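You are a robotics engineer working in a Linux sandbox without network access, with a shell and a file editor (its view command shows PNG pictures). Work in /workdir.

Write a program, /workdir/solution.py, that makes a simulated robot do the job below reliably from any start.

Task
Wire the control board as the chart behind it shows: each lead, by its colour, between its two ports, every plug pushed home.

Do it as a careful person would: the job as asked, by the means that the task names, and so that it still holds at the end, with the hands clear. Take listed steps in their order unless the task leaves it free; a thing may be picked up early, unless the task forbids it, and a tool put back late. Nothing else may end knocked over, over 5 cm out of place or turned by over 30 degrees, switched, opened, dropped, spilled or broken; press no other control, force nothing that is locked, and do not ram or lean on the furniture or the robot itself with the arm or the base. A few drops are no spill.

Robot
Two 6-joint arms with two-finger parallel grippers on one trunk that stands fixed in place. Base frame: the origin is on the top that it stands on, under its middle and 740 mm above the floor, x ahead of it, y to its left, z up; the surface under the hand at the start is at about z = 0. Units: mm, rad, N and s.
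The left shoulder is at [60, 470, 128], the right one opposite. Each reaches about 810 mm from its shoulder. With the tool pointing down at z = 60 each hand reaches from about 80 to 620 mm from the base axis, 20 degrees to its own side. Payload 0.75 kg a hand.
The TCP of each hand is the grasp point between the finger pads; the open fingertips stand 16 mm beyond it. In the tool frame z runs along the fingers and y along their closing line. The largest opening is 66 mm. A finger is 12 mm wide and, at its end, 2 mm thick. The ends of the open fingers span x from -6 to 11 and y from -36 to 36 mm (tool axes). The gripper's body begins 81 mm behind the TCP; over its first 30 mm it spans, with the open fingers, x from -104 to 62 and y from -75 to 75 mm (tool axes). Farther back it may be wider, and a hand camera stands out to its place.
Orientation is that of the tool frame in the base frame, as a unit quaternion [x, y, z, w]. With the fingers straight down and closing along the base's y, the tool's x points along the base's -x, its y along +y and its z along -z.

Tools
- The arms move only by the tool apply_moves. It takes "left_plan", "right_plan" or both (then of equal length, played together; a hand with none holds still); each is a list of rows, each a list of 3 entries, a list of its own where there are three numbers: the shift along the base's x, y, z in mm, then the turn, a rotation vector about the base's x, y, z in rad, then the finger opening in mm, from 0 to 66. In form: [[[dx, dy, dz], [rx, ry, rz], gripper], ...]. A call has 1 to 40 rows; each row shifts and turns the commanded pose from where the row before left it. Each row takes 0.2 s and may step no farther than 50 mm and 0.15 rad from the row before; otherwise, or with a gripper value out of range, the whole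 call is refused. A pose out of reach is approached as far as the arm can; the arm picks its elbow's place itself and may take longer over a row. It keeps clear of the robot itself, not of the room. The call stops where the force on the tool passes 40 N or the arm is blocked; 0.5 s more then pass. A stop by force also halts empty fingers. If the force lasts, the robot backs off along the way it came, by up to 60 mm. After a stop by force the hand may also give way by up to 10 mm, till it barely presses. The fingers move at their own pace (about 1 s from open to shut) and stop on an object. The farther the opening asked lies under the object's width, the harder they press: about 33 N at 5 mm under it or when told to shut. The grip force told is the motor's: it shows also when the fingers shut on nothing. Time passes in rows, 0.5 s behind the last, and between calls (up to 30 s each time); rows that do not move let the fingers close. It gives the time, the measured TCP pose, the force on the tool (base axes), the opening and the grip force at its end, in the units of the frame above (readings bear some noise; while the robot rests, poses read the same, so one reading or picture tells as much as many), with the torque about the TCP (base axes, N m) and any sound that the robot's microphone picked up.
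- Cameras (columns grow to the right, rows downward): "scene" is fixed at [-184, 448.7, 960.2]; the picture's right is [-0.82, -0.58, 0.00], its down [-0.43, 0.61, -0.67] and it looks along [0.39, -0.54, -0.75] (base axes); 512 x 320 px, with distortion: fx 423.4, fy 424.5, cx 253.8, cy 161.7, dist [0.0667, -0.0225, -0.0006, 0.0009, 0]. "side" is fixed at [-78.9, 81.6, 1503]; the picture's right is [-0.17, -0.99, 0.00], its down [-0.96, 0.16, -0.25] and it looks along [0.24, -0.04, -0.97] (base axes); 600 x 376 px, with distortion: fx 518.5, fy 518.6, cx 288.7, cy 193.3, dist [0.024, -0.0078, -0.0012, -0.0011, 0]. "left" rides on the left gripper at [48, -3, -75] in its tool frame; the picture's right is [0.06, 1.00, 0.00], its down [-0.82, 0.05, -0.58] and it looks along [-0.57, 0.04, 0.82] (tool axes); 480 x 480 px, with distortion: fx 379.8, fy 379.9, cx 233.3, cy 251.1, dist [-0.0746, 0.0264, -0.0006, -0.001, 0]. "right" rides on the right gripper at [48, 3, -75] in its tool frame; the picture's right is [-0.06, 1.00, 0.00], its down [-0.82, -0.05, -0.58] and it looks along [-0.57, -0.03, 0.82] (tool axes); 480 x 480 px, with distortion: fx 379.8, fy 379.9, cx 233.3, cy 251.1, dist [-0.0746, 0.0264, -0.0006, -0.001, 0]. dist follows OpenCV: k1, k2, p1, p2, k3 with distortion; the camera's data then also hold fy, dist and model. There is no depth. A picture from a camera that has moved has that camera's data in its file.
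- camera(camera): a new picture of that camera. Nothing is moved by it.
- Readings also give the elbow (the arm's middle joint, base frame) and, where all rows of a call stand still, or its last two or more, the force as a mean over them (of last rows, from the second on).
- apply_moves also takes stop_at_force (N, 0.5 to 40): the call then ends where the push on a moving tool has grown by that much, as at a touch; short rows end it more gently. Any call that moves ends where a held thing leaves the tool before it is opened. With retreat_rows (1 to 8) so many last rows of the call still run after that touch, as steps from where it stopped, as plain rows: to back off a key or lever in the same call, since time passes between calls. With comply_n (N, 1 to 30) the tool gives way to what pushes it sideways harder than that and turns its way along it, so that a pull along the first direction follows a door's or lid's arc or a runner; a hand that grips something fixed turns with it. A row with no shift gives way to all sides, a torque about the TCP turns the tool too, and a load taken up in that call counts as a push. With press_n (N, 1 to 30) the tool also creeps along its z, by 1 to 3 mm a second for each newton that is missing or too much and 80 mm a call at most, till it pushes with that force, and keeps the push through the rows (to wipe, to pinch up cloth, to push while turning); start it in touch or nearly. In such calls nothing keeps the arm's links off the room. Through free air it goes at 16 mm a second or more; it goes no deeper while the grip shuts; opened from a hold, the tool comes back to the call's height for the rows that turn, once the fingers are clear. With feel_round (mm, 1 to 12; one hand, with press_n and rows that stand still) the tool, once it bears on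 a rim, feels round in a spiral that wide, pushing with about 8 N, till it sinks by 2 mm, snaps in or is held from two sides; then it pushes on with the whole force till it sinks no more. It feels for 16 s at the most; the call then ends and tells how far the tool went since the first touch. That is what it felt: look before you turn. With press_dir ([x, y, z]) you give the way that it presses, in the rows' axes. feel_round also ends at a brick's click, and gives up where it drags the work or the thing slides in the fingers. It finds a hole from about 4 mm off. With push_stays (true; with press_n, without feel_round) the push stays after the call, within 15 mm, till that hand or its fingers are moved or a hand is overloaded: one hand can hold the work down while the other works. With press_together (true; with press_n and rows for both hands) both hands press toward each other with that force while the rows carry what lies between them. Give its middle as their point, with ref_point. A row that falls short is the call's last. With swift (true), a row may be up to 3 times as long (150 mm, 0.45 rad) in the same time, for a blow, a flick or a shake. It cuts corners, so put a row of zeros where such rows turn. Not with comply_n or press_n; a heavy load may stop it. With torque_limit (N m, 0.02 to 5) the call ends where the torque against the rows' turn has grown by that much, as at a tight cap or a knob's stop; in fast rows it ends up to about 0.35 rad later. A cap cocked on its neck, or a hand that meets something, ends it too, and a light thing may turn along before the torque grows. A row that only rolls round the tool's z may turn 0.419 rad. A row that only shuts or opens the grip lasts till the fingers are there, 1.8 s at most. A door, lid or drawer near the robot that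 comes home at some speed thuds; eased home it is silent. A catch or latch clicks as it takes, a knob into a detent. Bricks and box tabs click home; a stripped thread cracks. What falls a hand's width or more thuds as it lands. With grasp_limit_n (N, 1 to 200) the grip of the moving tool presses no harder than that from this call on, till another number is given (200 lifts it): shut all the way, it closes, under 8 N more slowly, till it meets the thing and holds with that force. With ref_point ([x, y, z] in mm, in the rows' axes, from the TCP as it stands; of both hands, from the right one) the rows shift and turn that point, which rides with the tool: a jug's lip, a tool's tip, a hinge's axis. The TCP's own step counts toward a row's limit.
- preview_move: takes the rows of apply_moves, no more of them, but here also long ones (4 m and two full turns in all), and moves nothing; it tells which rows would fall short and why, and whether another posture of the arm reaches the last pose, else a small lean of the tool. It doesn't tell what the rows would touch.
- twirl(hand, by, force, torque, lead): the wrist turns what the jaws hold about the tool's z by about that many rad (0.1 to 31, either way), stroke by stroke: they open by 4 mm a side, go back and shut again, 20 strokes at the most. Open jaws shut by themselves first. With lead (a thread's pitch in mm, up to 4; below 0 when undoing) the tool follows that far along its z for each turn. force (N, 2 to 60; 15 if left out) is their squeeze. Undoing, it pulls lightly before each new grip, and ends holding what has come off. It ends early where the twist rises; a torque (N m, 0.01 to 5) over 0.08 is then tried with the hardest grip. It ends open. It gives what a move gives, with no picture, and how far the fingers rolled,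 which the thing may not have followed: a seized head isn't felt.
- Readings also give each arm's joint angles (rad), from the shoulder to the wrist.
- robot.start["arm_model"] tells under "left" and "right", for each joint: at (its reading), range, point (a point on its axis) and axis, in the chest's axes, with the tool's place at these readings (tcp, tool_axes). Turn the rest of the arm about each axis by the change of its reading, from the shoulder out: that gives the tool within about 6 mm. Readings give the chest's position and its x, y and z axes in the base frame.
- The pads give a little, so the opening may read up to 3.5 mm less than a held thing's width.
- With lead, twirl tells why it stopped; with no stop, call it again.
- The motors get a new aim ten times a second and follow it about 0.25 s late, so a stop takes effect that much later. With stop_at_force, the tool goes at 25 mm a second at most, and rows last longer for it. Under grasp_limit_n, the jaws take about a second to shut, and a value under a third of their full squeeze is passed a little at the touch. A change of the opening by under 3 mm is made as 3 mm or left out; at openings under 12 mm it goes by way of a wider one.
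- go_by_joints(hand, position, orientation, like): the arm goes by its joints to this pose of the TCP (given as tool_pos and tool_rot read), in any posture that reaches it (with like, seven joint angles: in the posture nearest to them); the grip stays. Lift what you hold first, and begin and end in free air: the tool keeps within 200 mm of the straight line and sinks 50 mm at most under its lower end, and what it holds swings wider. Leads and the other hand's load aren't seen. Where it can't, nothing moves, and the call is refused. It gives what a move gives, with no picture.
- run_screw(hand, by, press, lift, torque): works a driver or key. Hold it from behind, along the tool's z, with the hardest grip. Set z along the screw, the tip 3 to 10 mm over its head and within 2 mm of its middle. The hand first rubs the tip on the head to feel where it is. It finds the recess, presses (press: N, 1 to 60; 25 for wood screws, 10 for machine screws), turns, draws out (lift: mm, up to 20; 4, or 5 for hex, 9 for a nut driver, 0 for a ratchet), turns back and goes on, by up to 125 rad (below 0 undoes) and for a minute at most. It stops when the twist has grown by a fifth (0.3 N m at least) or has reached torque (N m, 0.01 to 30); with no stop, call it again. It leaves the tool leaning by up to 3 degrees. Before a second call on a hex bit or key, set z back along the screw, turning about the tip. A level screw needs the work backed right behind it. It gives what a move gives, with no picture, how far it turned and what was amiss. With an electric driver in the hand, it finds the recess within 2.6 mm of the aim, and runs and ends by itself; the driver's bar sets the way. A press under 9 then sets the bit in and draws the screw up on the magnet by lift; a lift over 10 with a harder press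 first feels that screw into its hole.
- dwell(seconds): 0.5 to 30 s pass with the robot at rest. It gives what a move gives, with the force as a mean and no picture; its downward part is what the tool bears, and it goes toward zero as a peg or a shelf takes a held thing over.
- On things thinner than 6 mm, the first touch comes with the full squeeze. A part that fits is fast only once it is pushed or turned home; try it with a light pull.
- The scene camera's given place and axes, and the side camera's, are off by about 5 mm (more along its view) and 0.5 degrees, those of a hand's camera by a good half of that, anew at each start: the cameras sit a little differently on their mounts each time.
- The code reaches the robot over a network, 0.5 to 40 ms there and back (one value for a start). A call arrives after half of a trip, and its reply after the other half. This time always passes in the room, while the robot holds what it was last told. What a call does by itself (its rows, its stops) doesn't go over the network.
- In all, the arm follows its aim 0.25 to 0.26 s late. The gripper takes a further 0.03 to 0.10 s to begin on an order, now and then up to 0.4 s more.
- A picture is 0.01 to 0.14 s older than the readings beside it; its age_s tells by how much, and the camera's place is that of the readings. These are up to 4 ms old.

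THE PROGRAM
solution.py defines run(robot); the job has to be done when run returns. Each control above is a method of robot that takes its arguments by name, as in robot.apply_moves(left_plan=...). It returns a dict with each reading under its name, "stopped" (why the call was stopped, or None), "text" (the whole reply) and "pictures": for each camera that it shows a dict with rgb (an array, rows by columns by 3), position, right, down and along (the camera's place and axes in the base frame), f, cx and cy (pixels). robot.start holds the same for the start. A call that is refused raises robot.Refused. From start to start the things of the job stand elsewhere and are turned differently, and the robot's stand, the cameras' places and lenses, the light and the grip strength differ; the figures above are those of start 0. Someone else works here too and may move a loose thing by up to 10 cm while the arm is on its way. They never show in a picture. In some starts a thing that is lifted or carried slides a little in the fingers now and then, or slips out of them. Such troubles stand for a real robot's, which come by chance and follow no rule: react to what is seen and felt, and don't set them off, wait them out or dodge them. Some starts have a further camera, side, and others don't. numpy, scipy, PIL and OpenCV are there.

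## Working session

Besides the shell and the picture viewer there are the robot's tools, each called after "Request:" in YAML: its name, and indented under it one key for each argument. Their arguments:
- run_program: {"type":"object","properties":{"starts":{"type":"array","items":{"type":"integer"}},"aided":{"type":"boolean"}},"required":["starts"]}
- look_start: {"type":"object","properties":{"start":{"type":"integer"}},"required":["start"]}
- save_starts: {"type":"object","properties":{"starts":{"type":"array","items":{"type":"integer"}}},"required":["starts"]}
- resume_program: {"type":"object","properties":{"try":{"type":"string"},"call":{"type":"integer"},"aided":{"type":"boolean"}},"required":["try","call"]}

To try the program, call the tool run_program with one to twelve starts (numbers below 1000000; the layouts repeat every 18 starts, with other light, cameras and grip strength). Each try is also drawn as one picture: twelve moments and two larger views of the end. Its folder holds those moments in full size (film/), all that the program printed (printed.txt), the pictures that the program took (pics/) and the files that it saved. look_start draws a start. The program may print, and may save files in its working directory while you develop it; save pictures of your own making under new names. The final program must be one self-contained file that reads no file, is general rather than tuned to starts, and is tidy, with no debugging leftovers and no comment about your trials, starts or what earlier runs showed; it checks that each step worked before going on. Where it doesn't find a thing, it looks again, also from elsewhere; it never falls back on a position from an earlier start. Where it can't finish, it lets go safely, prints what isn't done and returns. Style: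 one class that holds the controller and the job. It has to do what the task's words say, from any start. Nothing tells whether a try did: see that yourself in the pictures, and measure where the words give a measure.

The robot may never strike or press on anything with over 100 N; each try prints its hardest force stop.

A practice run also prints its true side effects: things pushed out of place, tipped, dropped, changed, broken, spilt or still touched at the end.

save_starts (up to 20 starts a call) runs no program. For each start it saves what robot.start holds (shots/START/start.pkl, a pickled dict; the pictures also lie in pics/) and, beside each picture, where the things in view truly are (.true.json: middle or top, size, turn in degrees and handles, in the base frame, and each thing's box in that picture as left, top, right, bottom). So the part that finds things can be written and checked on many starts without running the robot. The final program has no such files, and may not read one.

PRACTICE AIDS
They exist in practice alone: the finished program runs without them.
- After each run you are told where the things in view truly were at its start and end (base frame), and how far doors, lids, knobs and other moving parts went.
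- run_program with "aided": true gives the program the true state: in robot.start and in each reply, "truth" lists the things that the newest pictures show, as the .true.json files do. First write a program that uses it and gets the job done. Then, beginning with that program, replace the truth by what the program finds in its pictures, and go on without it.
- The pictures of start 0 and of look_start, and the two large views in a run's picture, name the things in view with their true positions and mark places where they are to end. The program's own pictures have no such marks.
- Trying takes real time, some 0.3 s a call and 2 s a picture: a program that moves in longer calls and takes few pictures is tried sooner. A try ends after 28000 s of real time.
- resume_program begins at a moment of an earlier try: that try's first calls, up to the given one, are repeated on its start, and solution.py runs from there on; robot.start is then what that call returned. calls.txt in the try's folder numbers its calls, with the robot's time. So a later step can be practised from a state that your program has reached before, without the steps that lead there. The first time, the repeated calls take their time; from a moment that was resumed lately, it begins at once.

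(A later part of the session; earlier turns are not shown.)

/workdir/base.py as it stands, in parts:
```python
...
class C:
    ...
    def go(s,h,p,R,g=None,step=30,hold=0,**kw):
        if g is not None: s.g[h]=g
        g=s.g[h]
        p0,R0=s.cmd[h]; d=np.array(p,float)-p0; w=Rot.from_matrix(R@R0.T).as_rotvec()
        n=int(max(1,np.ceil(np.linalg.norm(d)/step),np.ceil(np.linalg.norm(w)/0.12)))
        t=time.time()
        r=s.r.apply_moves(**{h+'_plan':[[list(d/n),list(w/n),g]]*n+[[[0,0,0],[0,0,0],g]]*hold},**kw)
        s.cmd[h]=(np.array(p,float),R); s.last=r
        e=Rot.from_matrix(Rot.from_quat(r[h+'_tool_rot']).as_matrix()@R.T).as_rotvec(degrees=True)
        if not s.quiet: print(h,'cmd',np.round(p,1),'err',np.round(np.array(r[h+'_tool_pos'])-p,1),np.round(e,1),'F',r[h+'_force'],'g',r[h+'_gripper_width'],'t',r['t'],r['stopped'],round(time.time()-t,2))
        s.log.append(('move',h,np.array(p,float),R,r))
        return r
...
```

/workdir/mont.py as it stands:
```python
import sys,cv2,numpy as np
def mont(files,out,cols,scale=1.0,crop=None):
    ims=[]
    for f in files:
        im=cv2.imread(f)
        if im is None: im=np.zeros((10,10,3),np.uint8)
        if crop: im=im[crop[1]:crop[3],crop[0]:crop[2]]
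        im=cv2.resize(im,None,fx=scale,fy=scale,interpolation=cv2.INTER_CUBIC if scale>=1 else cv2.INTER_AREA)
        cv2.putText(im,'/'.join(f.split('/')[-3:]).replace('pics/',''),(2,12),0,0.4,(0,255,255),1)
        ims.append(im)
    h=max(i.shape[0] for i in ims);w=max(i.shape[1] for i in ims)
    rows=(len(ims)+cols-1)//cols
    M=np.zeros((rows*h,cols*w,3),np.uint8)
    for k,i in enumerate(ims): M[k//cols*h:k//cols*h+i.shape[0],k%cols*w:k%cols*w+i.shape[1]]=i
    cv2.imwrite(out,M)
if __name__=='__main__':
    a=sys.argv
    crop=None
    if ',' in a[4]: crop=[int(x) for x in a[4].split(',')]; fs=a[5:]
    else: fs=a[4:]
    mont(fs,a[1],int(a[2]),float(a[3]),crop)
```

View /workdir/v/a.png

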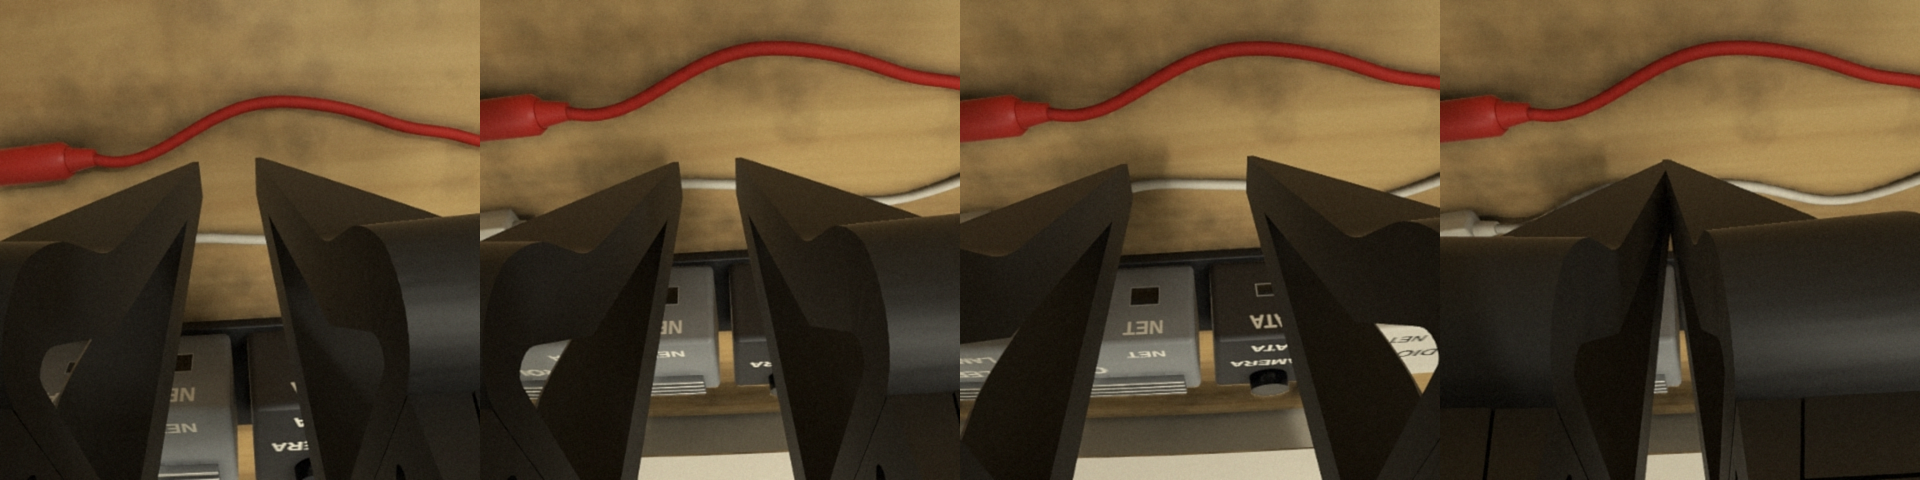

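```bash
cd /workdir; cat > lib.py <<'E'
import pickle,cv2,numpy as np,glob,json
from scipy.spatial.transform import Rotation as Rot
def pics(run):
    out=[]
    for e in pickle.load(open(f'runs/{run}/log.pkl','rb')):
        if e[0]=='pic':
            p=dict(e[2]['pictures'][e[1]]); p['hand']=e[1]; p['rd']=e[3]; p['truth']=e[2].get('truth'); out.append(p)
    return out
def start(run): return pickle.load(open(f'runs/{run}/log.pkl','rb'))[0][1]
def camRT(p):
    R=np.array([p['right'],p['down'],p['along']],float).T
    u,_,v=np.linalg.svd(R)
    return u@v,np.array(p['position'],float)
def proj(p,X,R=None,t=None):
    if R is None: R,t=camRT(p)
    Y=(np.asarray(X,float)-t)@R
    x=Y[...,0]/Y[...,2]; y=Y[...,1]/Y[...,2]; k1,k2,p1,p2,k3=p['dist']; r2=x*x+y*y
    s=1+k1*r2+k2*r2*r2
    return np.stack([p['f']*(x*s+2*p1*x*y+p2*(r2+2*x*x))+p['cx'],p['fy']*(y*s+p1*(r2+2*y*y)+2*p2*x*y)+p['cy']],-1)
def rays(p,uv,R=None):
    if R is None: R=camRT(p)[0]
    K=np.array([[p['f'],0,p['cx']],[0,p['fy'],p['cy']],[0,0,1]])
    n=cv2.undistortPoints(np.asarray(uv,float).reshape(-1,1,2),K,np.array(p['dist'],float)).reshape(-1,2)
    return np.c_[n,np.ones(len(n))]@R.T
def onplane(p,uv,ax,val,R=None,t=None):
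    if R is None: R,t=camRT(p)
    d=rays(p,uv,R); return t+d*((val-t[ax])/d[:,ax])[:,None]
def tile(ims,cols,out,gamma=1):
    h=max(i.shape[0] for i in ims);w=max(i.shape[1] for i in ims)
    rows=(len(ims)+cols-1)//cols
    M=np.zeros((rows*h,cols*w,3),np.uint8)
    for k,i in enumerate(ims): M[k//cols*h:k//cols*h+i.shape[0],k%cols*w:k%cols*w+i.shape[1]]=i
    if gamma!=1: M=(255*(M/255.)**gamma).astype(np.uint8)
    cv2.imwrite(out,M[:,:,::-1])
def zoom(im,s,crop=None,grid=0):
    x0=y0=0
    if crop: x0,y0=crop[:2]; im=im[crop[1]:crop[3],crop[0]:crop[2]]
    im=cv2.resize(im,None,fx=s,fy=s,interpolation=cv2.INTER_CUBIC)
    if grid:
        for x in range(0,640,grid):
            X=int((x-x0+.5)*s); cv2.line(im,(X,0),(X,6),(255,255,0)); cv2.putText(im,str(x),(X+2,16),0,.35,(255,255,0))
            Y=int((x-y0+.5)*s); cv2.line(im,(0,Y),(6,Y),(255,255,0)); cv2.putText(im,str(x),(8,Y+4),0,.35,(255,255,0))
    return im
E
python3 - <<'E'
from lib import *
P=pics('003_start0')
tile([zoom(P[i]['rgb'],2,(0,120,480,480),40) for i in (1,10,17,37)],2,'v/a.png',0.7)
E
```

```text
(no output)
```

View /workdir/v/a.png

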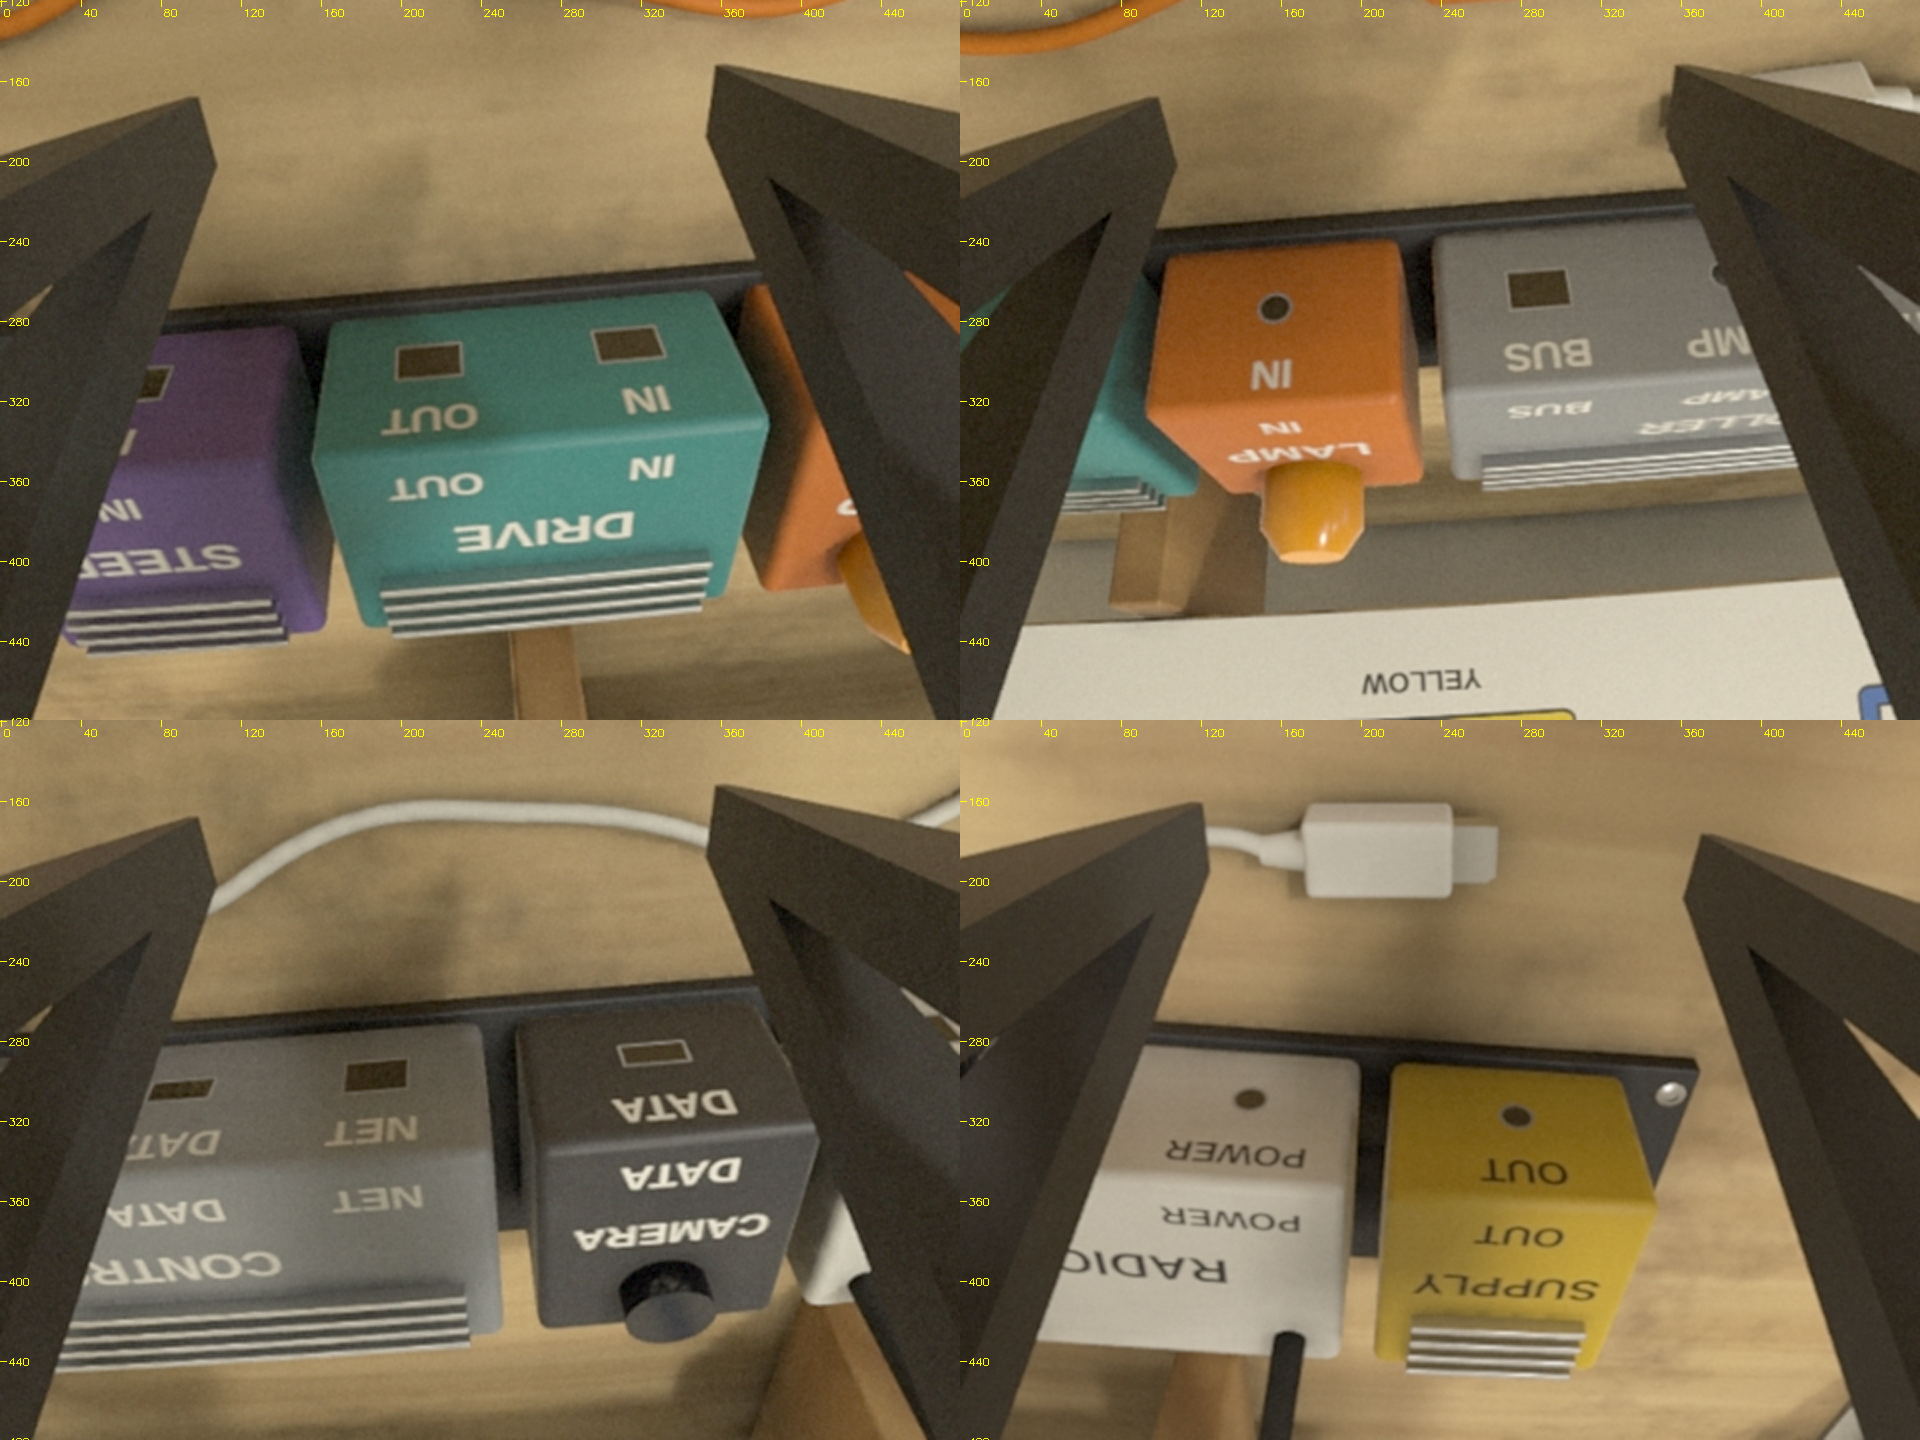

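```bash
cd /workdir; python3 - <<'E'
from lib import *
P=pics('003_start0')
for i,uv in ((1,[(214,300),(314,291),(164,281),(355,265),(156,348),(384,331),(180,433),(362,417)]),(10,[(157,273),(289,264)]),(17,[(90,304),(187,297),(327,286)]),(37,[(144,309),(278,317),(367,289)])):
    p=P[i]; print(i,p['position'])
    for z in (0,4,20,40): print(z,np.round(onplane(p,uv,2,z)[:,:2],0).tolist())
def rect(p,ax,val,r0,r1,y0,y1,s,R=None,t=None):
    a,b=np.meshgrid(np.arange(y0,y1,-1/s),np.arange(r0,r1,-1/s))
    X=np.stack([np.full_like(a,val),a,b],-1) if ax==0 else np.stack([b,a,np.full_like(a,val)],-1)
    uv=proj(p,X,R,t).astype(np.float32)
    return cv2.remap(p['rgb'],uv[...,0],uv[...,1],cv2.INTER_LINEAR)
S=start('003_start0')['pictures']
tile([rect(p,2,40,560,380,200,-520,2) for p in (S['side'],S['right'],P[0],P[12],P[36])],1,'v/a.png',0.7)
E
```

```text
1 [ 309.2 -402.9  141.9]
0 [[437.0, -420.0], [434.0, -370.0], [423.0, -443.0], [419.0, -351.0], [471.0, -455.0], [465.0, -330.0], [561.0, -454.0], [549.0, -329.0]]
4 [[433.0, -419.0], [430.0, -371.0], [420.0, -442.0], [416.0, -353.0], [466.0, -454.0], [461.0, -332.0], [554.0, -453.0], [542.0, -331.0]]
20 [[419.0, -417.0], [416.0, -375.0], [407.0, -437.0], [404.0, -359.0], [448.0, -448.0], [443.0, -340.0], [525.0, -447.0], [515.0, -339.0]]
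40 [[401.0, -415.0], [399.0, -379.0], [391.0, -431.0], [388.0, -366.0], [425.0, -440.0], [421.0, -350.0], [490.0, -440.0], [481.0, -350.0]]
10 [ 273.2 -272.1  104.6]
0 [[470.0, -328.0], [464.0, -250.0]]
4 [[462.0, -326.0], [457.0, -251.0]]
20 [[432.0, -317.0], [427.0, -255.0]]
40 [[395.0, -307.0], [391.0, -259.0]]
17 [ 312.3 -106.5  143.8]
0 [[444.0, -191.0], [441.0, -139.0], [438.0, -69.0]]
4 [[440.0, -189.0], [438.0, -138.0], [434.0, -70.0]]
20 [[426.0, -179.0], [424.0, -135.0], [420.0, -74.0]]
40 [[407.0, -167.0], [406.0, -130.0], [403.0, -79.0]]
37 [299.6  62.2 144.1]
0 [[445.0, 24.0], [447.0, 96.0], [425.0, 139.0]]
4 [[441.0, 25.0], [443.0, 95.0], [421.0, 137.0]]
20 [[425.0, 29.0], [426.0, 91.0], [407.0, 128.0]]
40 [[404.0, 35.0], [406.0, 86.0], [390.0, 118.0]]
```

View /workdir/v/a.png

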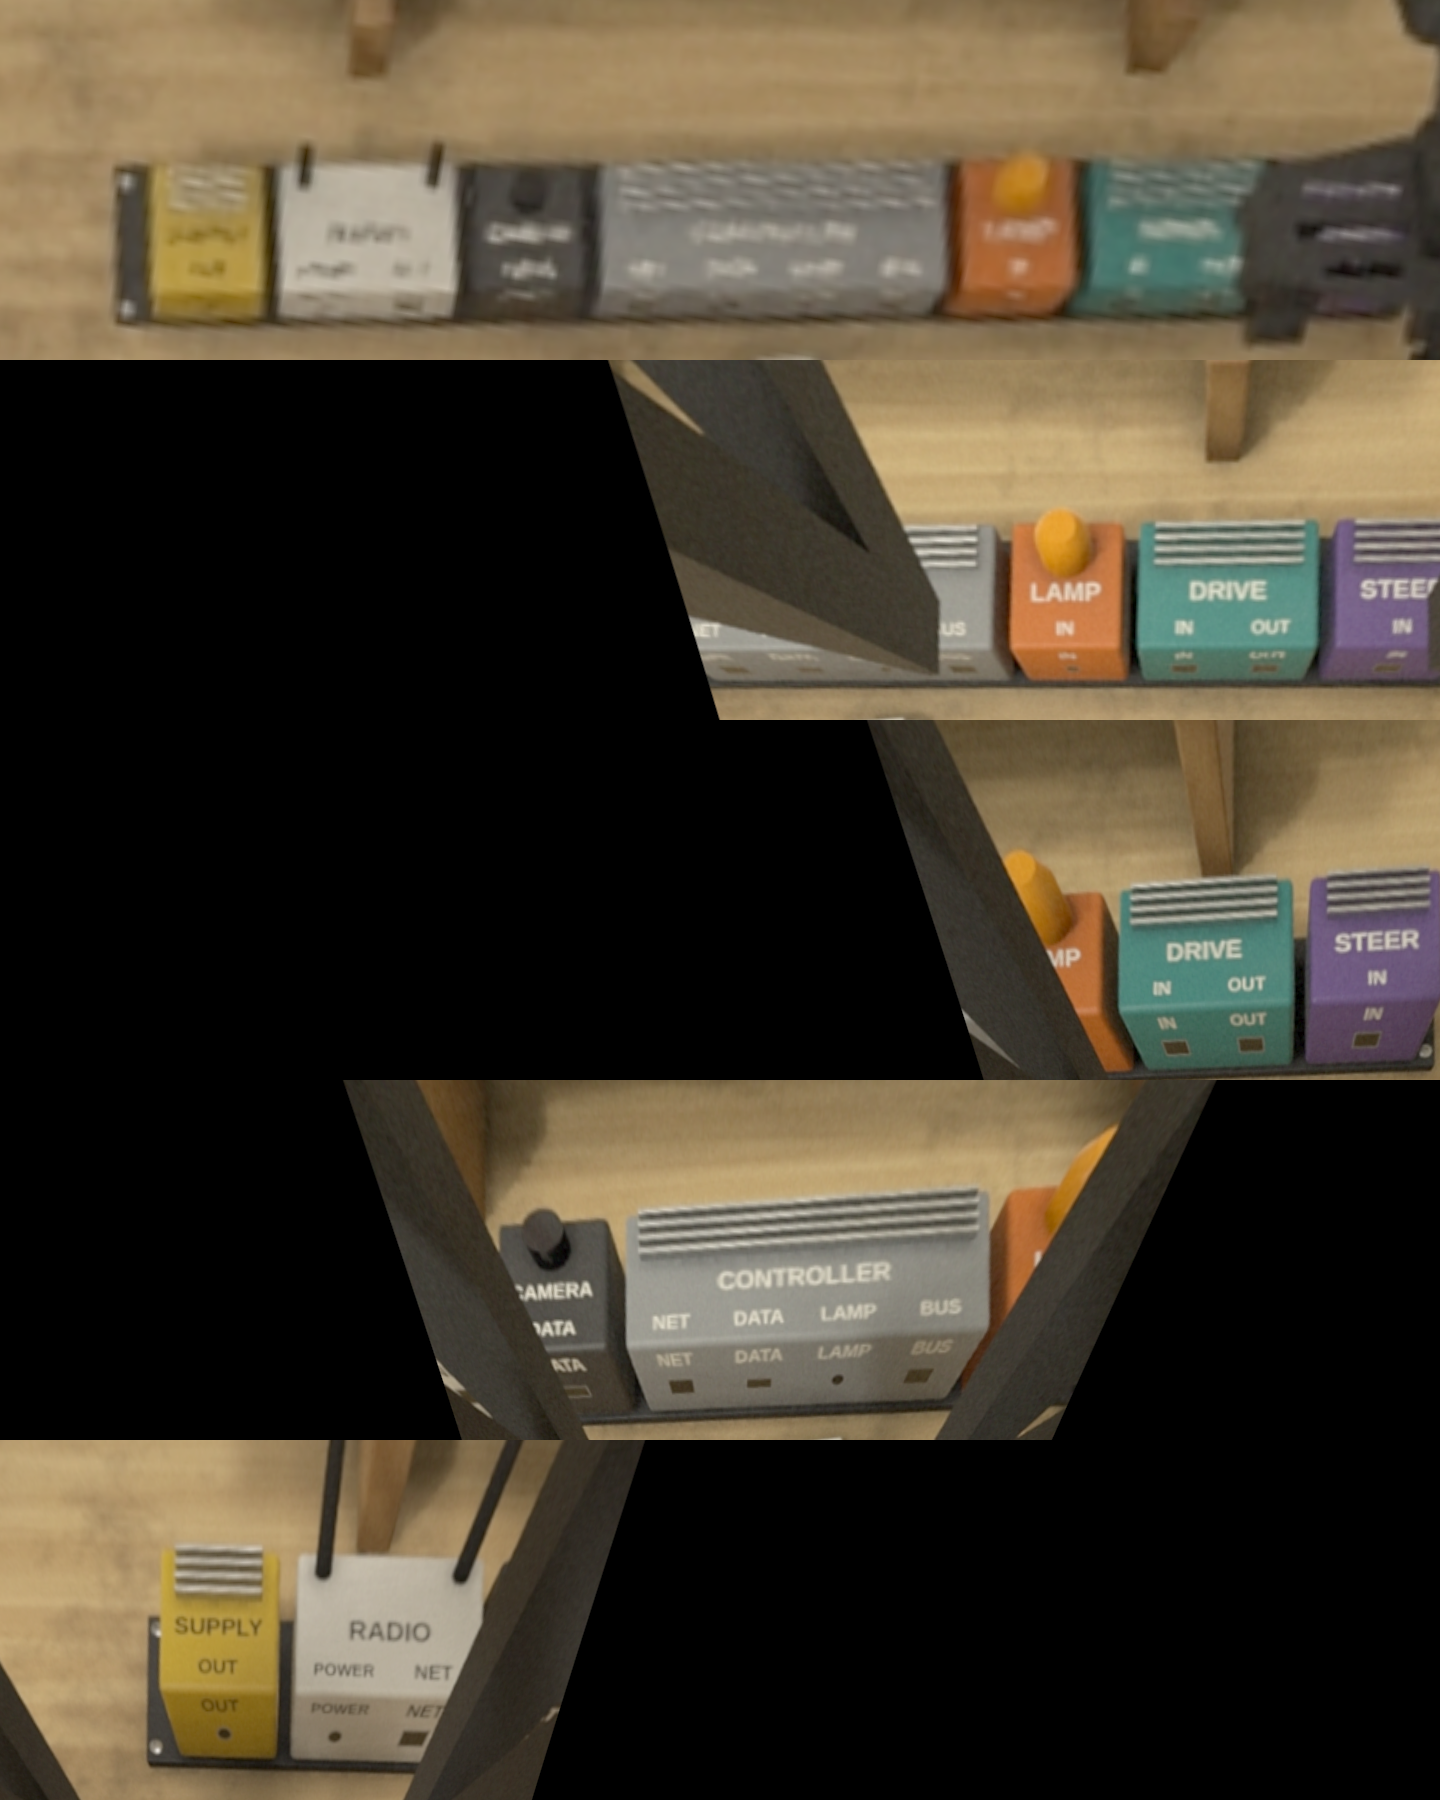

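```bash
cd /workdir; python3 mont.py v/a.png 6 0.66 shots/{0,1,2,3,4,5,6,7,8,9,10,11}/pics/000_right.png shots/{12,13,14,15,16,17}/pics/000_left.png; python3 - <<'E'
import pickle,numpy as np
from lib import *
for s in range(18):
    st=pickle.load(open(f'shots/{s}/start.pkl','rb'))
    for h in ('right',):
        p=st['pictures'][h]; R,t=camRT(p); Rt=Rot.from_quat(st[h+'_tool_rot']).as_matrix()
        print(s,h,p['rgb'].shape,p['f'],p['cx'],p['cy'],p['dist'][:2],np.round(Rt.T@(t-st[h+'_tool_pos']),1),np.round(Rt.T@R[:,0],3),np.round(Rt.T@R[:,2],3))
E
```

```text
0 right (480, 480, 3) 379.8 233.3 251.1 [-0.0746  0.0264] [ 47.8   2.8 -75.6] [-0.058  0.998  0.   ] [-0.573 -0.034  0.819]
1 right (480, 480, 3) 379.8 233.3 251.1 [-0.0746  0.0264] [ 48.1   3.4 -75.5] [-0.059  0.998 -0.002] [-0.576 -0.033  0.817]
2 right (480, 480, 3) 379.8 233.3 251.1 [-0.0746  0.0264] [ 47.6   2.2 -75.9] [-0.06   0.998 -0.001] [-0.572 -0.033  0.82 ]
3 right (480, 480, 3) 379.8 233.3 251.1 [-0.0746  0.0264] [ 48.1   3.1 -75.5] [-0.06   0.998  0.   ] [-0.574 -0.035  0.818]
4 right (480, 480, 3) 379.8 233.3 251.1 [-0.0746  0.0264] [ 47.2   2.7 -75.9] [-0.062  0.998  0.001] [-0.573 -0.036  0.819]
5 right (480, 480, 3) 379.8 233.3 251.1 [-0.0746  0.0264] [ 47.7   3.2 -76. ] [-0.059  0.998 -0.001] [-0.575 -0.033  0.818]
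6 right (480, 480, 3) 379.8 233.3 251.1 [-0.0746  0.0264] [ 47.    2.3 -76.3] [-0.058  0.998  0.001] [-0.573 -0.034  0.819]
7 right (480, 480, 3) 379.8 233.3 251.1 [-0.0746  0.0264] [ 47.3   2.7 -75.9] [-0.062  0.998  0.001] [-0.572 -0.036  0.82 ]
8 right (480, 480, 3) 379.8 233.3 251.1 [-0.0746  0.0264] [ 47.2   3.3 -76.3] [-0.059  0.998 -0.   ] [-0.575 -0.034  0.818]
9 right (480, 480, 3) 379.8 233.3 251.1 [-0.0746  0.0264] [ 47.1   2.9 -75.8] [-0.061  0.998 -0.001] [-0.574 -0.035  0.818]
10 right (480, 480, 3) 379.8 233.3 251.1 [-0.0746  0.0264] [ 47.8   3.7 -76.3] [-0.06   0.998  0.002] [-0.575 -0.036  0.817]
11 right (480, 480, 3) 379.8 233.3 251.1 [-0.0746  0.0264] [ 47.3   2.4 -76.2] [-0.059  0.998 -0.   ] [-0.574 -0.033  0.818]
12 right (480, 480, 3) 379.8 233.3 251.1 [-0.0746  0.0264] [ 47.3   2.6 -76. ] [-0.06   0.998  0.001] [-0.571 -0.035  0.82 ]
13 right (480, 480, 3) 379.8 233.3 251.1 [-0.0746  0.0264] [ 48.    2.8 -76.2] [-0.06   0.998  0.002] [-0.573 -0.036  0.819]
14 right (480, 480, 3) 379.8 233.3 251.1 [-0.0746  0.0264] [ 47.6   3.  -75.7] [-0.062  0.998 -0.   ] [-0.573 -0.035  0.818]
15 right (480, 480, 3) 379.8 233.3 251.1 [-0.0746  0.0264] [ 47.2   2.8 -76. ] [-0.06   0.998  0.   ] [-0.573 -0.035  0.819]
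16 right (480, 480, 3) 379.8 233.3 251.1 [-0.0746  0.0264] [ 47.9   3.1 -75.8] [-0.059  0.998  0.001] [-0.572 -0.035  0.819]
17 right (480, 480, 3) 379.8 233.3 251.1 [-0.0746  0.0264] [ 47.4   3.  -75.7] [-0.06   0.998 -0.   ] [-0.574 -0.034  0.818]
```

View /workdir/v/a.png

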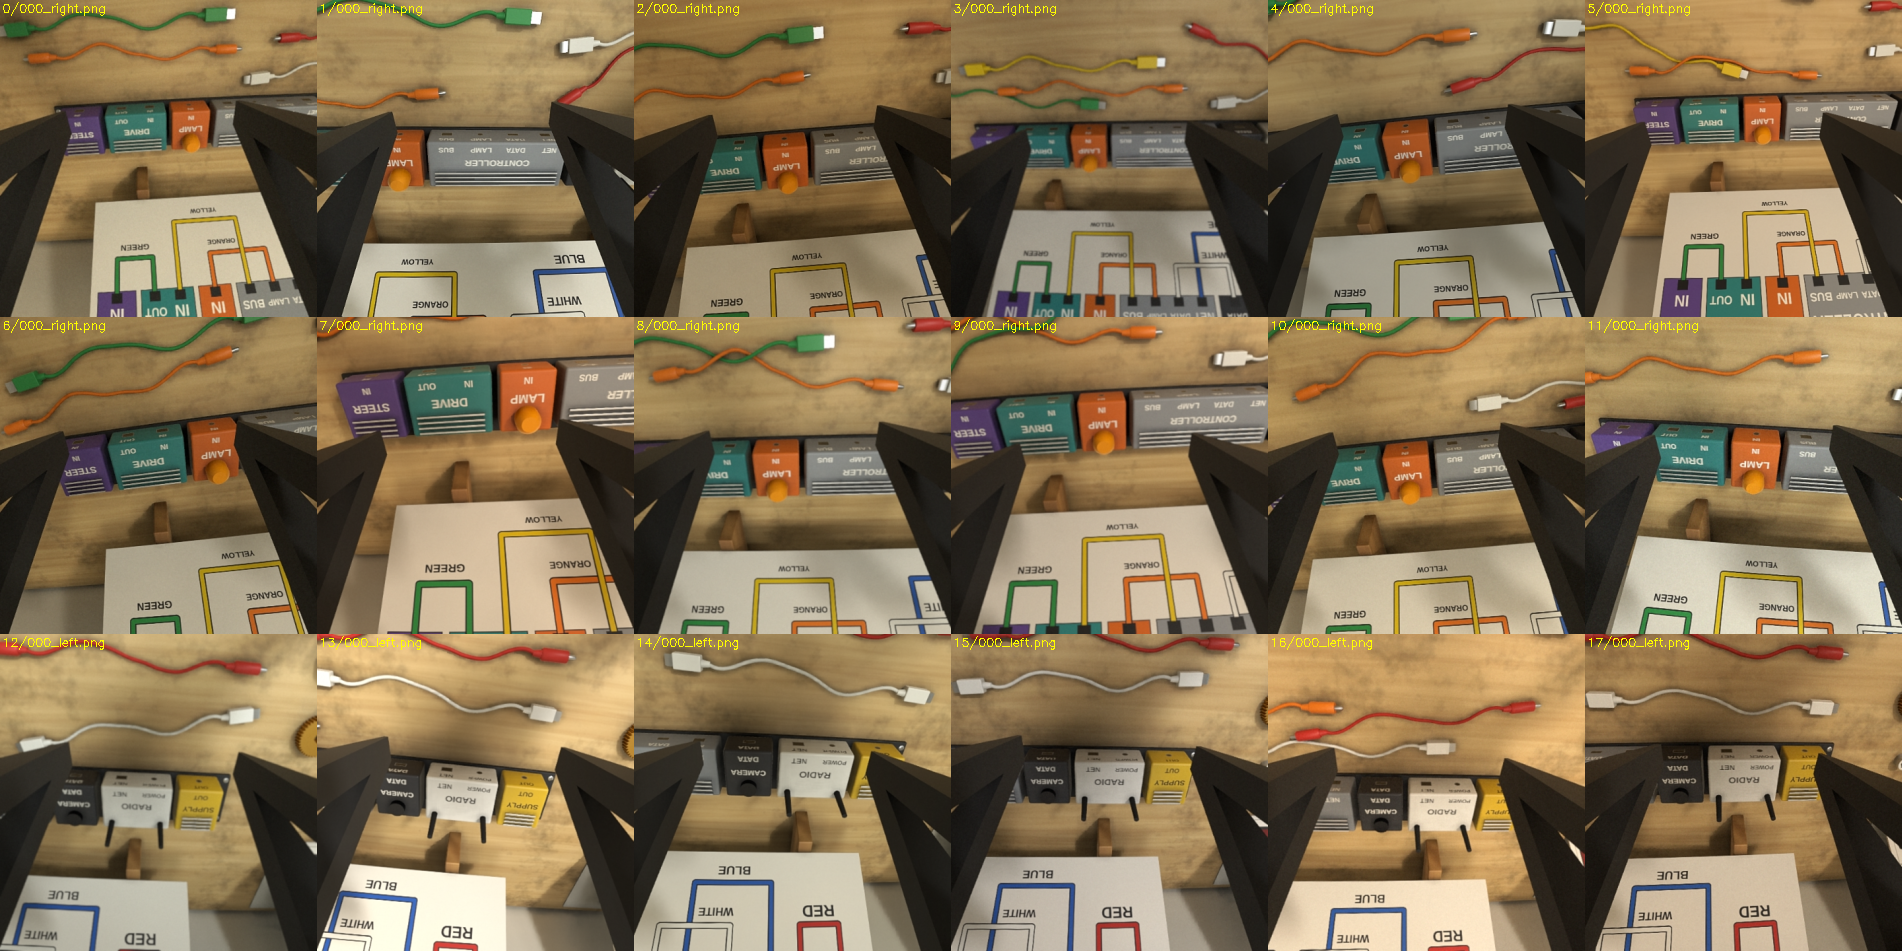

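```bash
cd /workdir; cat > ba0.py <<'E'
from lib import *
from scipy.optimize import least_squares
from scipy.ndimage import map_coordinates
MOD=[(282,58,(175,140,30)),(202,90,(180,170,150)),(122,58,(45,43,40)),(0,174,(110,110,105)),(-122,58,(190,90,30)),(-202,90,(35,115,105)),(-282,58,(80,50,115))]
PY=[282,223,181,122,63,21,-21,-63,-122,-181,-223,-282]
KIND='bbrururbrbrrr'
G=dict(H=40,D=64,T=4,M=4,zp=18)
WOOD=(165,128,75)
def fmask(p,g=66):
    m=np.ones((480,480),np.uint8)
    if p['hand']=='right': a=[(0,195),(104,158),(116,203),(25,480),(0,480)]; b=[(480,165),(352,143),(345,190),(460,480),(480,480)]
    else: a=[(0,190),(122,150),(132,197),(25,480),(0,480)]; b=[(480,190),(367,167),(353,210),(455,480),(480,480)]
    for q in (a,b): cv2.fillPoly(m,[np.array(q,np.int32)],0)
    return cv2.erode(m,np.ones((13,13),np.uint8))
def render(p,R,t,s=4):
    n=480//s; im=np.zeros((3*n,3*n,4),np.uint8)
    def poly(X,c):
        Y=(np.array(X,float)-t)@R
        if Y[:,2].min()<15: return
        uv=np.c_[p['f']*.98*Y[:,0]/Y[:,2]+p['cx'],p['f']*.98*Y[:,1]/Y[:,2]+p['cy']]
        cv2.fillConvexPoly(im,np.int32((uv/s+n)*8),tuple(int(v) for v in c)+(255,),8,3)
    H,D,T,M=G['H'],G['D'],G['T'],G['M']
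    for y in range(-340,340,20): poly([(-25,y,0),(D+40,y,0),(D+40,y+20,0),(-25,y+20,0)],WOOD)
    for y in np.arange(-325,325,26): poly([(-M,y,0),(D+M,y,T),(D+M,y+26,T),(-M,y+26,0)],(28,28,28))
    for y,w,c in sorted(MOD,key=lambda m:-abs(m[0]-t[1])):
        a,b=y-w/2,y+w/2; c=np.array(c)
        for yy in (a,b): poly([(0,yy,T),(D,yy,T),(D,yy,H),(0,yy,H)],c*.5)
        poly([(0,a,T),(0,b,T),(0,b,H),(0,a,H)],c*.85); poly([(0,a,H),(0,b,H),(D,b,H),(D,a,H)],c)
    return im
def coarse(p,R,t,rng=30):
    s=4;n=120; I=cv2.resize(p['rgb'],(n,n),interpolation=cv2.INTER_AREA).astype(np.float32); m=(cv2.resize(fmask(p),(n,n),interpolation=cv2.INTER_AREA)>0).astype(np.float32)
    I=np.sqrt(I); best=None
    for roll in (-6,-3,0,3,6):
        R1=R@Rot.from_euler('z',roll,degrees=True).as_matrix()
        T=render(p,R1,t)[n-rng:2*n+rng,n-rng:2*n+rng].astype(np.float32); a=T[...,3]/255; T=np.sqrt(T[...,:3])
        cc=lambda A,B: cv2.matchTemplate(np.ascontiguousarray(A),np.ascontiguousarray(B),cv2.TM_CCORR)
        N=cc(a,m)+1; num=0;va=0;vb=0
        for k in range(3):
            sa=cc(T[...,k]*a,m); sb=cc(a,I[...,k]*m)
            num=num+cc(T[...,k]*a,I[...,k]*m)-sa*sb/N; va=va+cc(T[...,k]**2*a,m)-sa*sa/N; vb=vb+cc(a,I[...,k]**2*m)-sb*sb/N
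        sc=num/np.sqrt(np.maximum(va*vb,1e-6))*(N>1000)
        j,i=np.unravel_index(sc.argmax(),sc.shape)
        if best is None or sc[j,i]>best[0]: best=(sc[j,i],R1,(rng-i)*s,(rng-j)*s)
    sc,R1,du,dv=best
    return sc,R1@Rot.from_rotvec([dv/p['f'],-du/p['f'],0]).as_matrix(),t
def edges(t):
    H,D,T,M=G['H'],G['D'],G['T'],G['M']; E=[]
    def add(a,b,ins,ci,co):
        a,b=np.array(a,float),np.array(b,float); L=np.linalg.norm(b-a); k=max(2,int(L/6))
        for u in np.linspace(4/L,1-4/L,k): E.append((a+(b-a)*u,(b-a)/L,np.array(ins,float),np.sqrt(ci)-np.sqrt(co)))
    add((-M,-325,0),(-M,325,0),(0,0,1),(28,28,28),WOOD)
    for y,w,c in MOD:
        a,b=y-w/2,y+w/2; c=np.array(c)
        if c.max()<60: continue
        add((0,a,T),(0,b,T),(0,0,1),c,(28,28,28))
        for yy,sg in((a,1),(b,-1)):
            add((0,yy,T),(0,yy,H),(0,sg,0),c,c*.3)
            add((0,yy,H),(D*.6,yy,H),(0,sg,0),c,c*.3)
        add((0,a,H),(0,b,H),(1,0,0),c,c*.8)
    return [np.array(x) for x in zip(*E)]
def refine(p,R,t,R0,t0):
    I=np.sqrt(cv2.GaussianBlur(p['rgb'],(0,0),1).astype(np.float32)); m=fmask(p)
    for rg in (14,9,6,4,3):
        X,D,N,C=edges(t); ok=((X-t)@R)[:,2]>30; X,D,N,C=X[ok],D[ok],N[ok],C[ok]
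        u=proj(p,X,R,t); d=proj(p,X+D,R,t)-u; n=np.c_[-d[:,1],d[:,0]]; n/=np.linalg.norm(n,axis=1)[:,None]
        n*=np.sign(np.sum(n*(proj(p,X+N,R,t)-u),1))[:,None]
        ok=(u>5).all(1)&(u<474).all(1)&(np.abs((X-t)@R)[:,:2].max(1)<((X-t)@R)[:,2]); ok[ok]=m[u[ok,1].astype(int),u[ok,0].astype(int)]>0
        X,u,n,C=X[ok],u[ok],n[ok],C[ok]
        k=np.arange(-rg-1,rg+1.1,.5); q=(u[:,None]+n[:,None]*k[None,:,None]).astype(np.float32)
        S=cv2.remap(I,q[...,0],q[...,1],cv2.INTER_LINEAR); g=np.einsum('nkc,nc->nk',S[:,4:]-S[:,:-4],C/np.linalg.norm(C,axis=1)[:,None])
        j=g.argmax(1); tg=u+n*k[2:-2][j][:,None]; w=(g.max(1)>.35)*1.
        def res(x):
            R1=Rot.from_rotvec(x[:3]).as_matrix()@R; t1=t+x[3:]
            return np.r_[w*np.sum((proj(p,X,R1,t1)-tg)*n,1)/1.5,Rot.from_matrix(R1@R0.T).as_rotvec()/.06,(t1-t0)/12]
        o=least_squares(res,np.zeros(6),loss='soft_l1',x_scale=[.01]*3+[1]*3); R=Rot.from_rotvec(o.x[:3]).as_matrix()@R; t=t+o.x[3:]
    return R,t,np.median(np.abs(o.fun[:-6]))*1.5
def rect(p,ax,val,r0,r1,y0,y1,s,R=None,t=None):
    a,b=np.meshgrid(np.arange(y0,y1,-1/s),np.arange(r0,r1,-1/s))
    X=np.stack([np.full_like(a,val),a,b],-1) if ax==0 else np.stack([b,a,np.full_like(a,val)],-1)
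    uv=proj(p,X,R,t).astype(np.float32); Y=(X-t)@R; ok=np.abs(Y[...,:2]).max(-1)<Y[...,2]
    return cv2.remap(p['rgb'],uv[...,0],uv[...,1],cv2.INTER_LINEAR),cv2.remap(fmask(p),uv[...,0],uv[...,1],cv2.INTER_NEAREST)*ok
if __name__=='__main__':
    out={}
    for run,by in (('003_start0',-186),('003_start3',-120),('003_start6',-150)):
        P=[p for p in pics(run) if p['rd'][p['hand']+'_gripper_width']>60]; B=np.array([420,by,0]); V=[]
        for i,p in enumerate(P):
            R0,t0=camRT(p); t0=t0-B
            sc,R,t=coarse(p,R0,t0,50); 
            if sc<.5: print(i,'low',sc); continue
            # put the shift into the position, then refine
            c=t+R[:,2]*(20-t[2])/R[2,2]; Rm=Rot.from_rotvec([0,0,Rot.from_matrix(R@R0.T).as_rotvec()[2]*0]).as_matrix()@R0
            t=c-Rm[:,2]*(20-t[2])/Rm[2,2]; sc,R,t=coarse(p,Rm,t,15)
            R,t,e=refine(p,R,t,R0,t)
            print(i,round(float(sc),2),round(e,2),np.round(t-t0),np.round(Rot.from_matrix(R@R0.T).as_rotvec(degrees=True),1))
            V.append((i,R,t))
        out[run]=V
    pickle.dump(out,open('ba0.pkl','wb'))
E
python3 ba0.py | head -90
```

```text
0 0.63 0.52 [  4. -18. -19.] [ 7.1 -2.8  3.3]
1 0.62 0.54 [ -8.  10. -14.] [ 1.  -5.7 -1.9]
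2 0.66 0.6 [27.  9. -1.] [ 0.5  4.6 -3.1]
3 0.68 0.24 [ 29.   2. -11.] [ 2.2  3.3 -0.4]
4 0.72 0.46 [-10.   0. -18.] [ 3.8 -4.   0.6]
5 0.73 0.39 [ -1.   8. -14.] [ 2.  -3.4 -1.5]
6 0.73 1.06 [  5.  -2. -13.] [ 3.5 -2.   1.6]
7 0.73 0.26 [ -3.   7. -17.] [ 2.9 -3.5 -0.7]
8 0.73 0.05 [ -6.   4. -17.] [ 3.  -2.8 -0.2]
9 0.67 0.36 [  0.   6. -13.] [ 2.3 -2.5 -1.2]
10 0.7 0.93 [  7.  10. -11.] [ 1.1 -0.6 -2.4]
11 0.71 0.54 [  2.   7. -15.] [ 1.5 -1.5 -1.6]
12 0.69 0.03 [ -9.  13. -16.] [ 1.8 -2.6 -1. ]
13 0.56 0.45 [-30.  -7. -17.] [  0.2 -10.4  -2.9]
14 0.65 0.54 [31.  7.  4.] [ 2.   9.4 -1. ]
15 0.69 0.5 [ 13.  -1. -13.] [ 1.6  1.4 -1.3]
16 0.73 0.11 [  1.   3. -15.] [ 3.4 -0.7  0.4]
17 0.58 0.11 [ -2.   4. -11.] [ 3.3 -2.2  0.1]
18 0.63 0.56 [17.  8. -4.] [ 1.8  3.8 -1. ]
19 0.8 0.51 [  7.   4. -12.] [3.9 0.5 0.9]
20 0.8 0.49 [ -2.  -5. -10.] [ 4.4 -0.4  1.6]
21 0.8 0.07 [5. 4. 1.] [ 2.6  2.3 -0.2]
22 0.83 1.05 [ 5. 18. -9.] [-1.3 -0.2 -4.5]
23 0.82 0.46 [-9. 16. -8.] [ 0.  -2.3 -1.7]
24 low 0.31503022
25 0.74 0.85 [ -5. -35.  -1.] [13.8 -1.4  3.8]
26 low 0.45329168
27 0.76 0.54 [ 14.   7. -18.] [-4.2  2.6 -0.6]
28 0.74 0.56 [-11.   7. -12.] [-1.4 -1.5  1.1]
29 0.7 0.56 [-10.  -7. -13.] [ 2.2 -4.   4. ]
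30 0.68 0.5 [  4.  14. -20.] [-1.2 -3.3 -0.1]
31 0.76 0.45 [ -8.   1. -10.] [ 0.3 -1.7  2.2]
32 0.77 0.49 [-14.   4. -14.] [-0.4 -2.3  1.1]
33 0.77 0.43 [-14.  -1. -15.] [ 0.3 -5.   2.7]
34 0.78 0.92 [ -5.  16. -14.] [-2.4 -2.9 -0.4]
35 0.75 0.49 [ 10.  11. -13.] [-2.7  1.7 -0.4]
36 0.79 0.48 [-11.   2. -12.] [-0.1 -1.7  1.2]
37 0.73 0.52 [ -5.   6. -11.] [-1.  -2.2  0.8]
38 0.66 1.2 [  9.  22. -10.] [-2.6  0.8 -2.4]
39 0.81 0.5 [  5.   5. -12.] [-1.3  1.3  0.4]
0 0.68 0.49 [ 21.  23. -19.] [-2.6  2.7  2.4]
1 0.55 0.5 [  9.  22. -14.] [-2.7  1.5  2.7]
2 0.66 0.84 [16. 22. -7.] [-2.7  3.6  3.6]
3 0.65 0.42 [ 19.  25. -12.] [-3.5  3.4  2.1]
4 0.69 0.47 [-16.  16. -17.] [-2.5 -4.2  2.6]
5 0.59 0.67 [ -6.   9. -13.] [-0.3 -2.7  5.3]
6 0.68 1.19 [  4.  36. -16.] [-5.3 -2.1 -1.7]
7 0.69 0.46 [  6.  12. -17.] [-0.6 -1.   4.7]
8 0.72 0.47 [-18.  14. -17.] [-1.9 -4.9  3. ]
9 0.66 0.56 [ -6.  13. -13.] [-1.3 -2.8  4.3]
10 0.68 0.92 [  4.   8. -14.] [-1.  -2.1  6.4]
11 0.73 0.52 [ -7.  26. -20.] [-3.9 -4.5  1.1]
12 0.71 0.45 [ 18.  12. -20.] [-1.9  0.6  2.6]
13 0.61 0.95 [ 15.  10. -15.] [-1.2  2.4  3.8]
14 0.64 0.64 [15. 16. -7.] [-2.6  1.7  2.1]
15 0.7 0.53 [ 13.  28. -18.] [-5.5  0.6 -0.3]
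16 0.7 0.13 [  6.  21. -18.] [-1.7 -1.6  2.5]
17 0.62 0.41 [  6.  25. -13.] [-2.1 -0.   2.8]
18 0.62 0.65 [14. 26. -6.] [-2.   1.5  3.1]
19 0.71 0.62 [ 10.  16. -15.] [-0.5 -1.   4.1]
20 0.76 0.44 [ -5.  13. -16.] [-0.9 -3.   2.8]
21 0.77 0.31 [ -4.  17. -13.] [-1.6 -2.6  2.8]
22 0.74 1.02 [  3.  17. -11.] [-1.2 -2.3  3.1]
23 0.79 0.42 [ -3.  16. -13.] [-1.4 -2.6  2.5]
24 0.76 0.58 [-16.  17. -11.] [-1.7 -3.3 -0. ]
25 0.73 0.49 [-14.  16. -11.] [-0.8 -4.8  0.5]
26 0.7 0.44 [ -5.  20. -18.] [-1.3 -4.2 -0.9]
27 0.71 0.71 [ 20.  19. -18.] [-5.   1.7 -2.7]
28 0.75 0.49 [-18.  13. -12.] [-0.9 -3.6  0.2]
29 0.77 0.49 [-18.  14. -14.] [-0.7 -6.3  0.9]
30 0.79 0.49 [ 9. 17. -6.] [-1.2  1.7 -0. ]
31 0.74 0.6 [-1. 24. -9.] [-3.3 -0.9 -1.2]
32 0.77 0.48 [-16.  23. -11.] [-2.5 -3.  -1.2]
33 0.73 0.46 [-12.  19. -11.] [-2.  -4.2 -0.4]
34 0.74 1.03 [ -5.  11. -15.] [-0.8 -3.2  1.3]
35 0.77 0.47 [  6.  19. -13.] [-3.2 -0.8 -1.8]
36 0.76 0.48 [-10.   9. -10.] [-0.2 -1.9  0.7]
37 0.76 0.25 [-15.   5. -13.] [ 1.6 -5.1  2.5]
38 0.77 0.93 [  3. -13. -21.] [ 4.3 -4.1  9.2]
39 0.72 0.44 [ -4.  20. -10.] [-2.3 -1.8 -0.8]
0 0.66 0.53 [ 26.  -0. -23.] [ 0.5  2.8 -5.3]
1 0.59 0.48 [ 14.  -1. -16.] [-0.5  1.6 -5.9]
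2 0.65 0.6 [ 16.  -4. -12.] [ 2.5  1.2 -4.4]
3 0.69 0.96 [ 20.   1. -15.] [ 1.2  2.1 -6.4]
4 0.67 0.35 [-11. -11. -20.] [ 1.2 -3.3 -4.5]
5 0.6 0.71 [ 25. -13. -17.] [ 0.7  5.  -4.6]
6 0.59 1.6 [  1.  12. -27.] [ -0.4  -6.7 -10.9]
7 0.72 0.63 [ 12. -11. -20.] [ 3.4  1.3 -2.9]
8 0.73 0.45 [-10. -17. -19.] [ 2.  -2.9 -3.8]
9 0.7 0.5 [  4. -11. -14.] [ 1.1 -0.7 -4.3]
```

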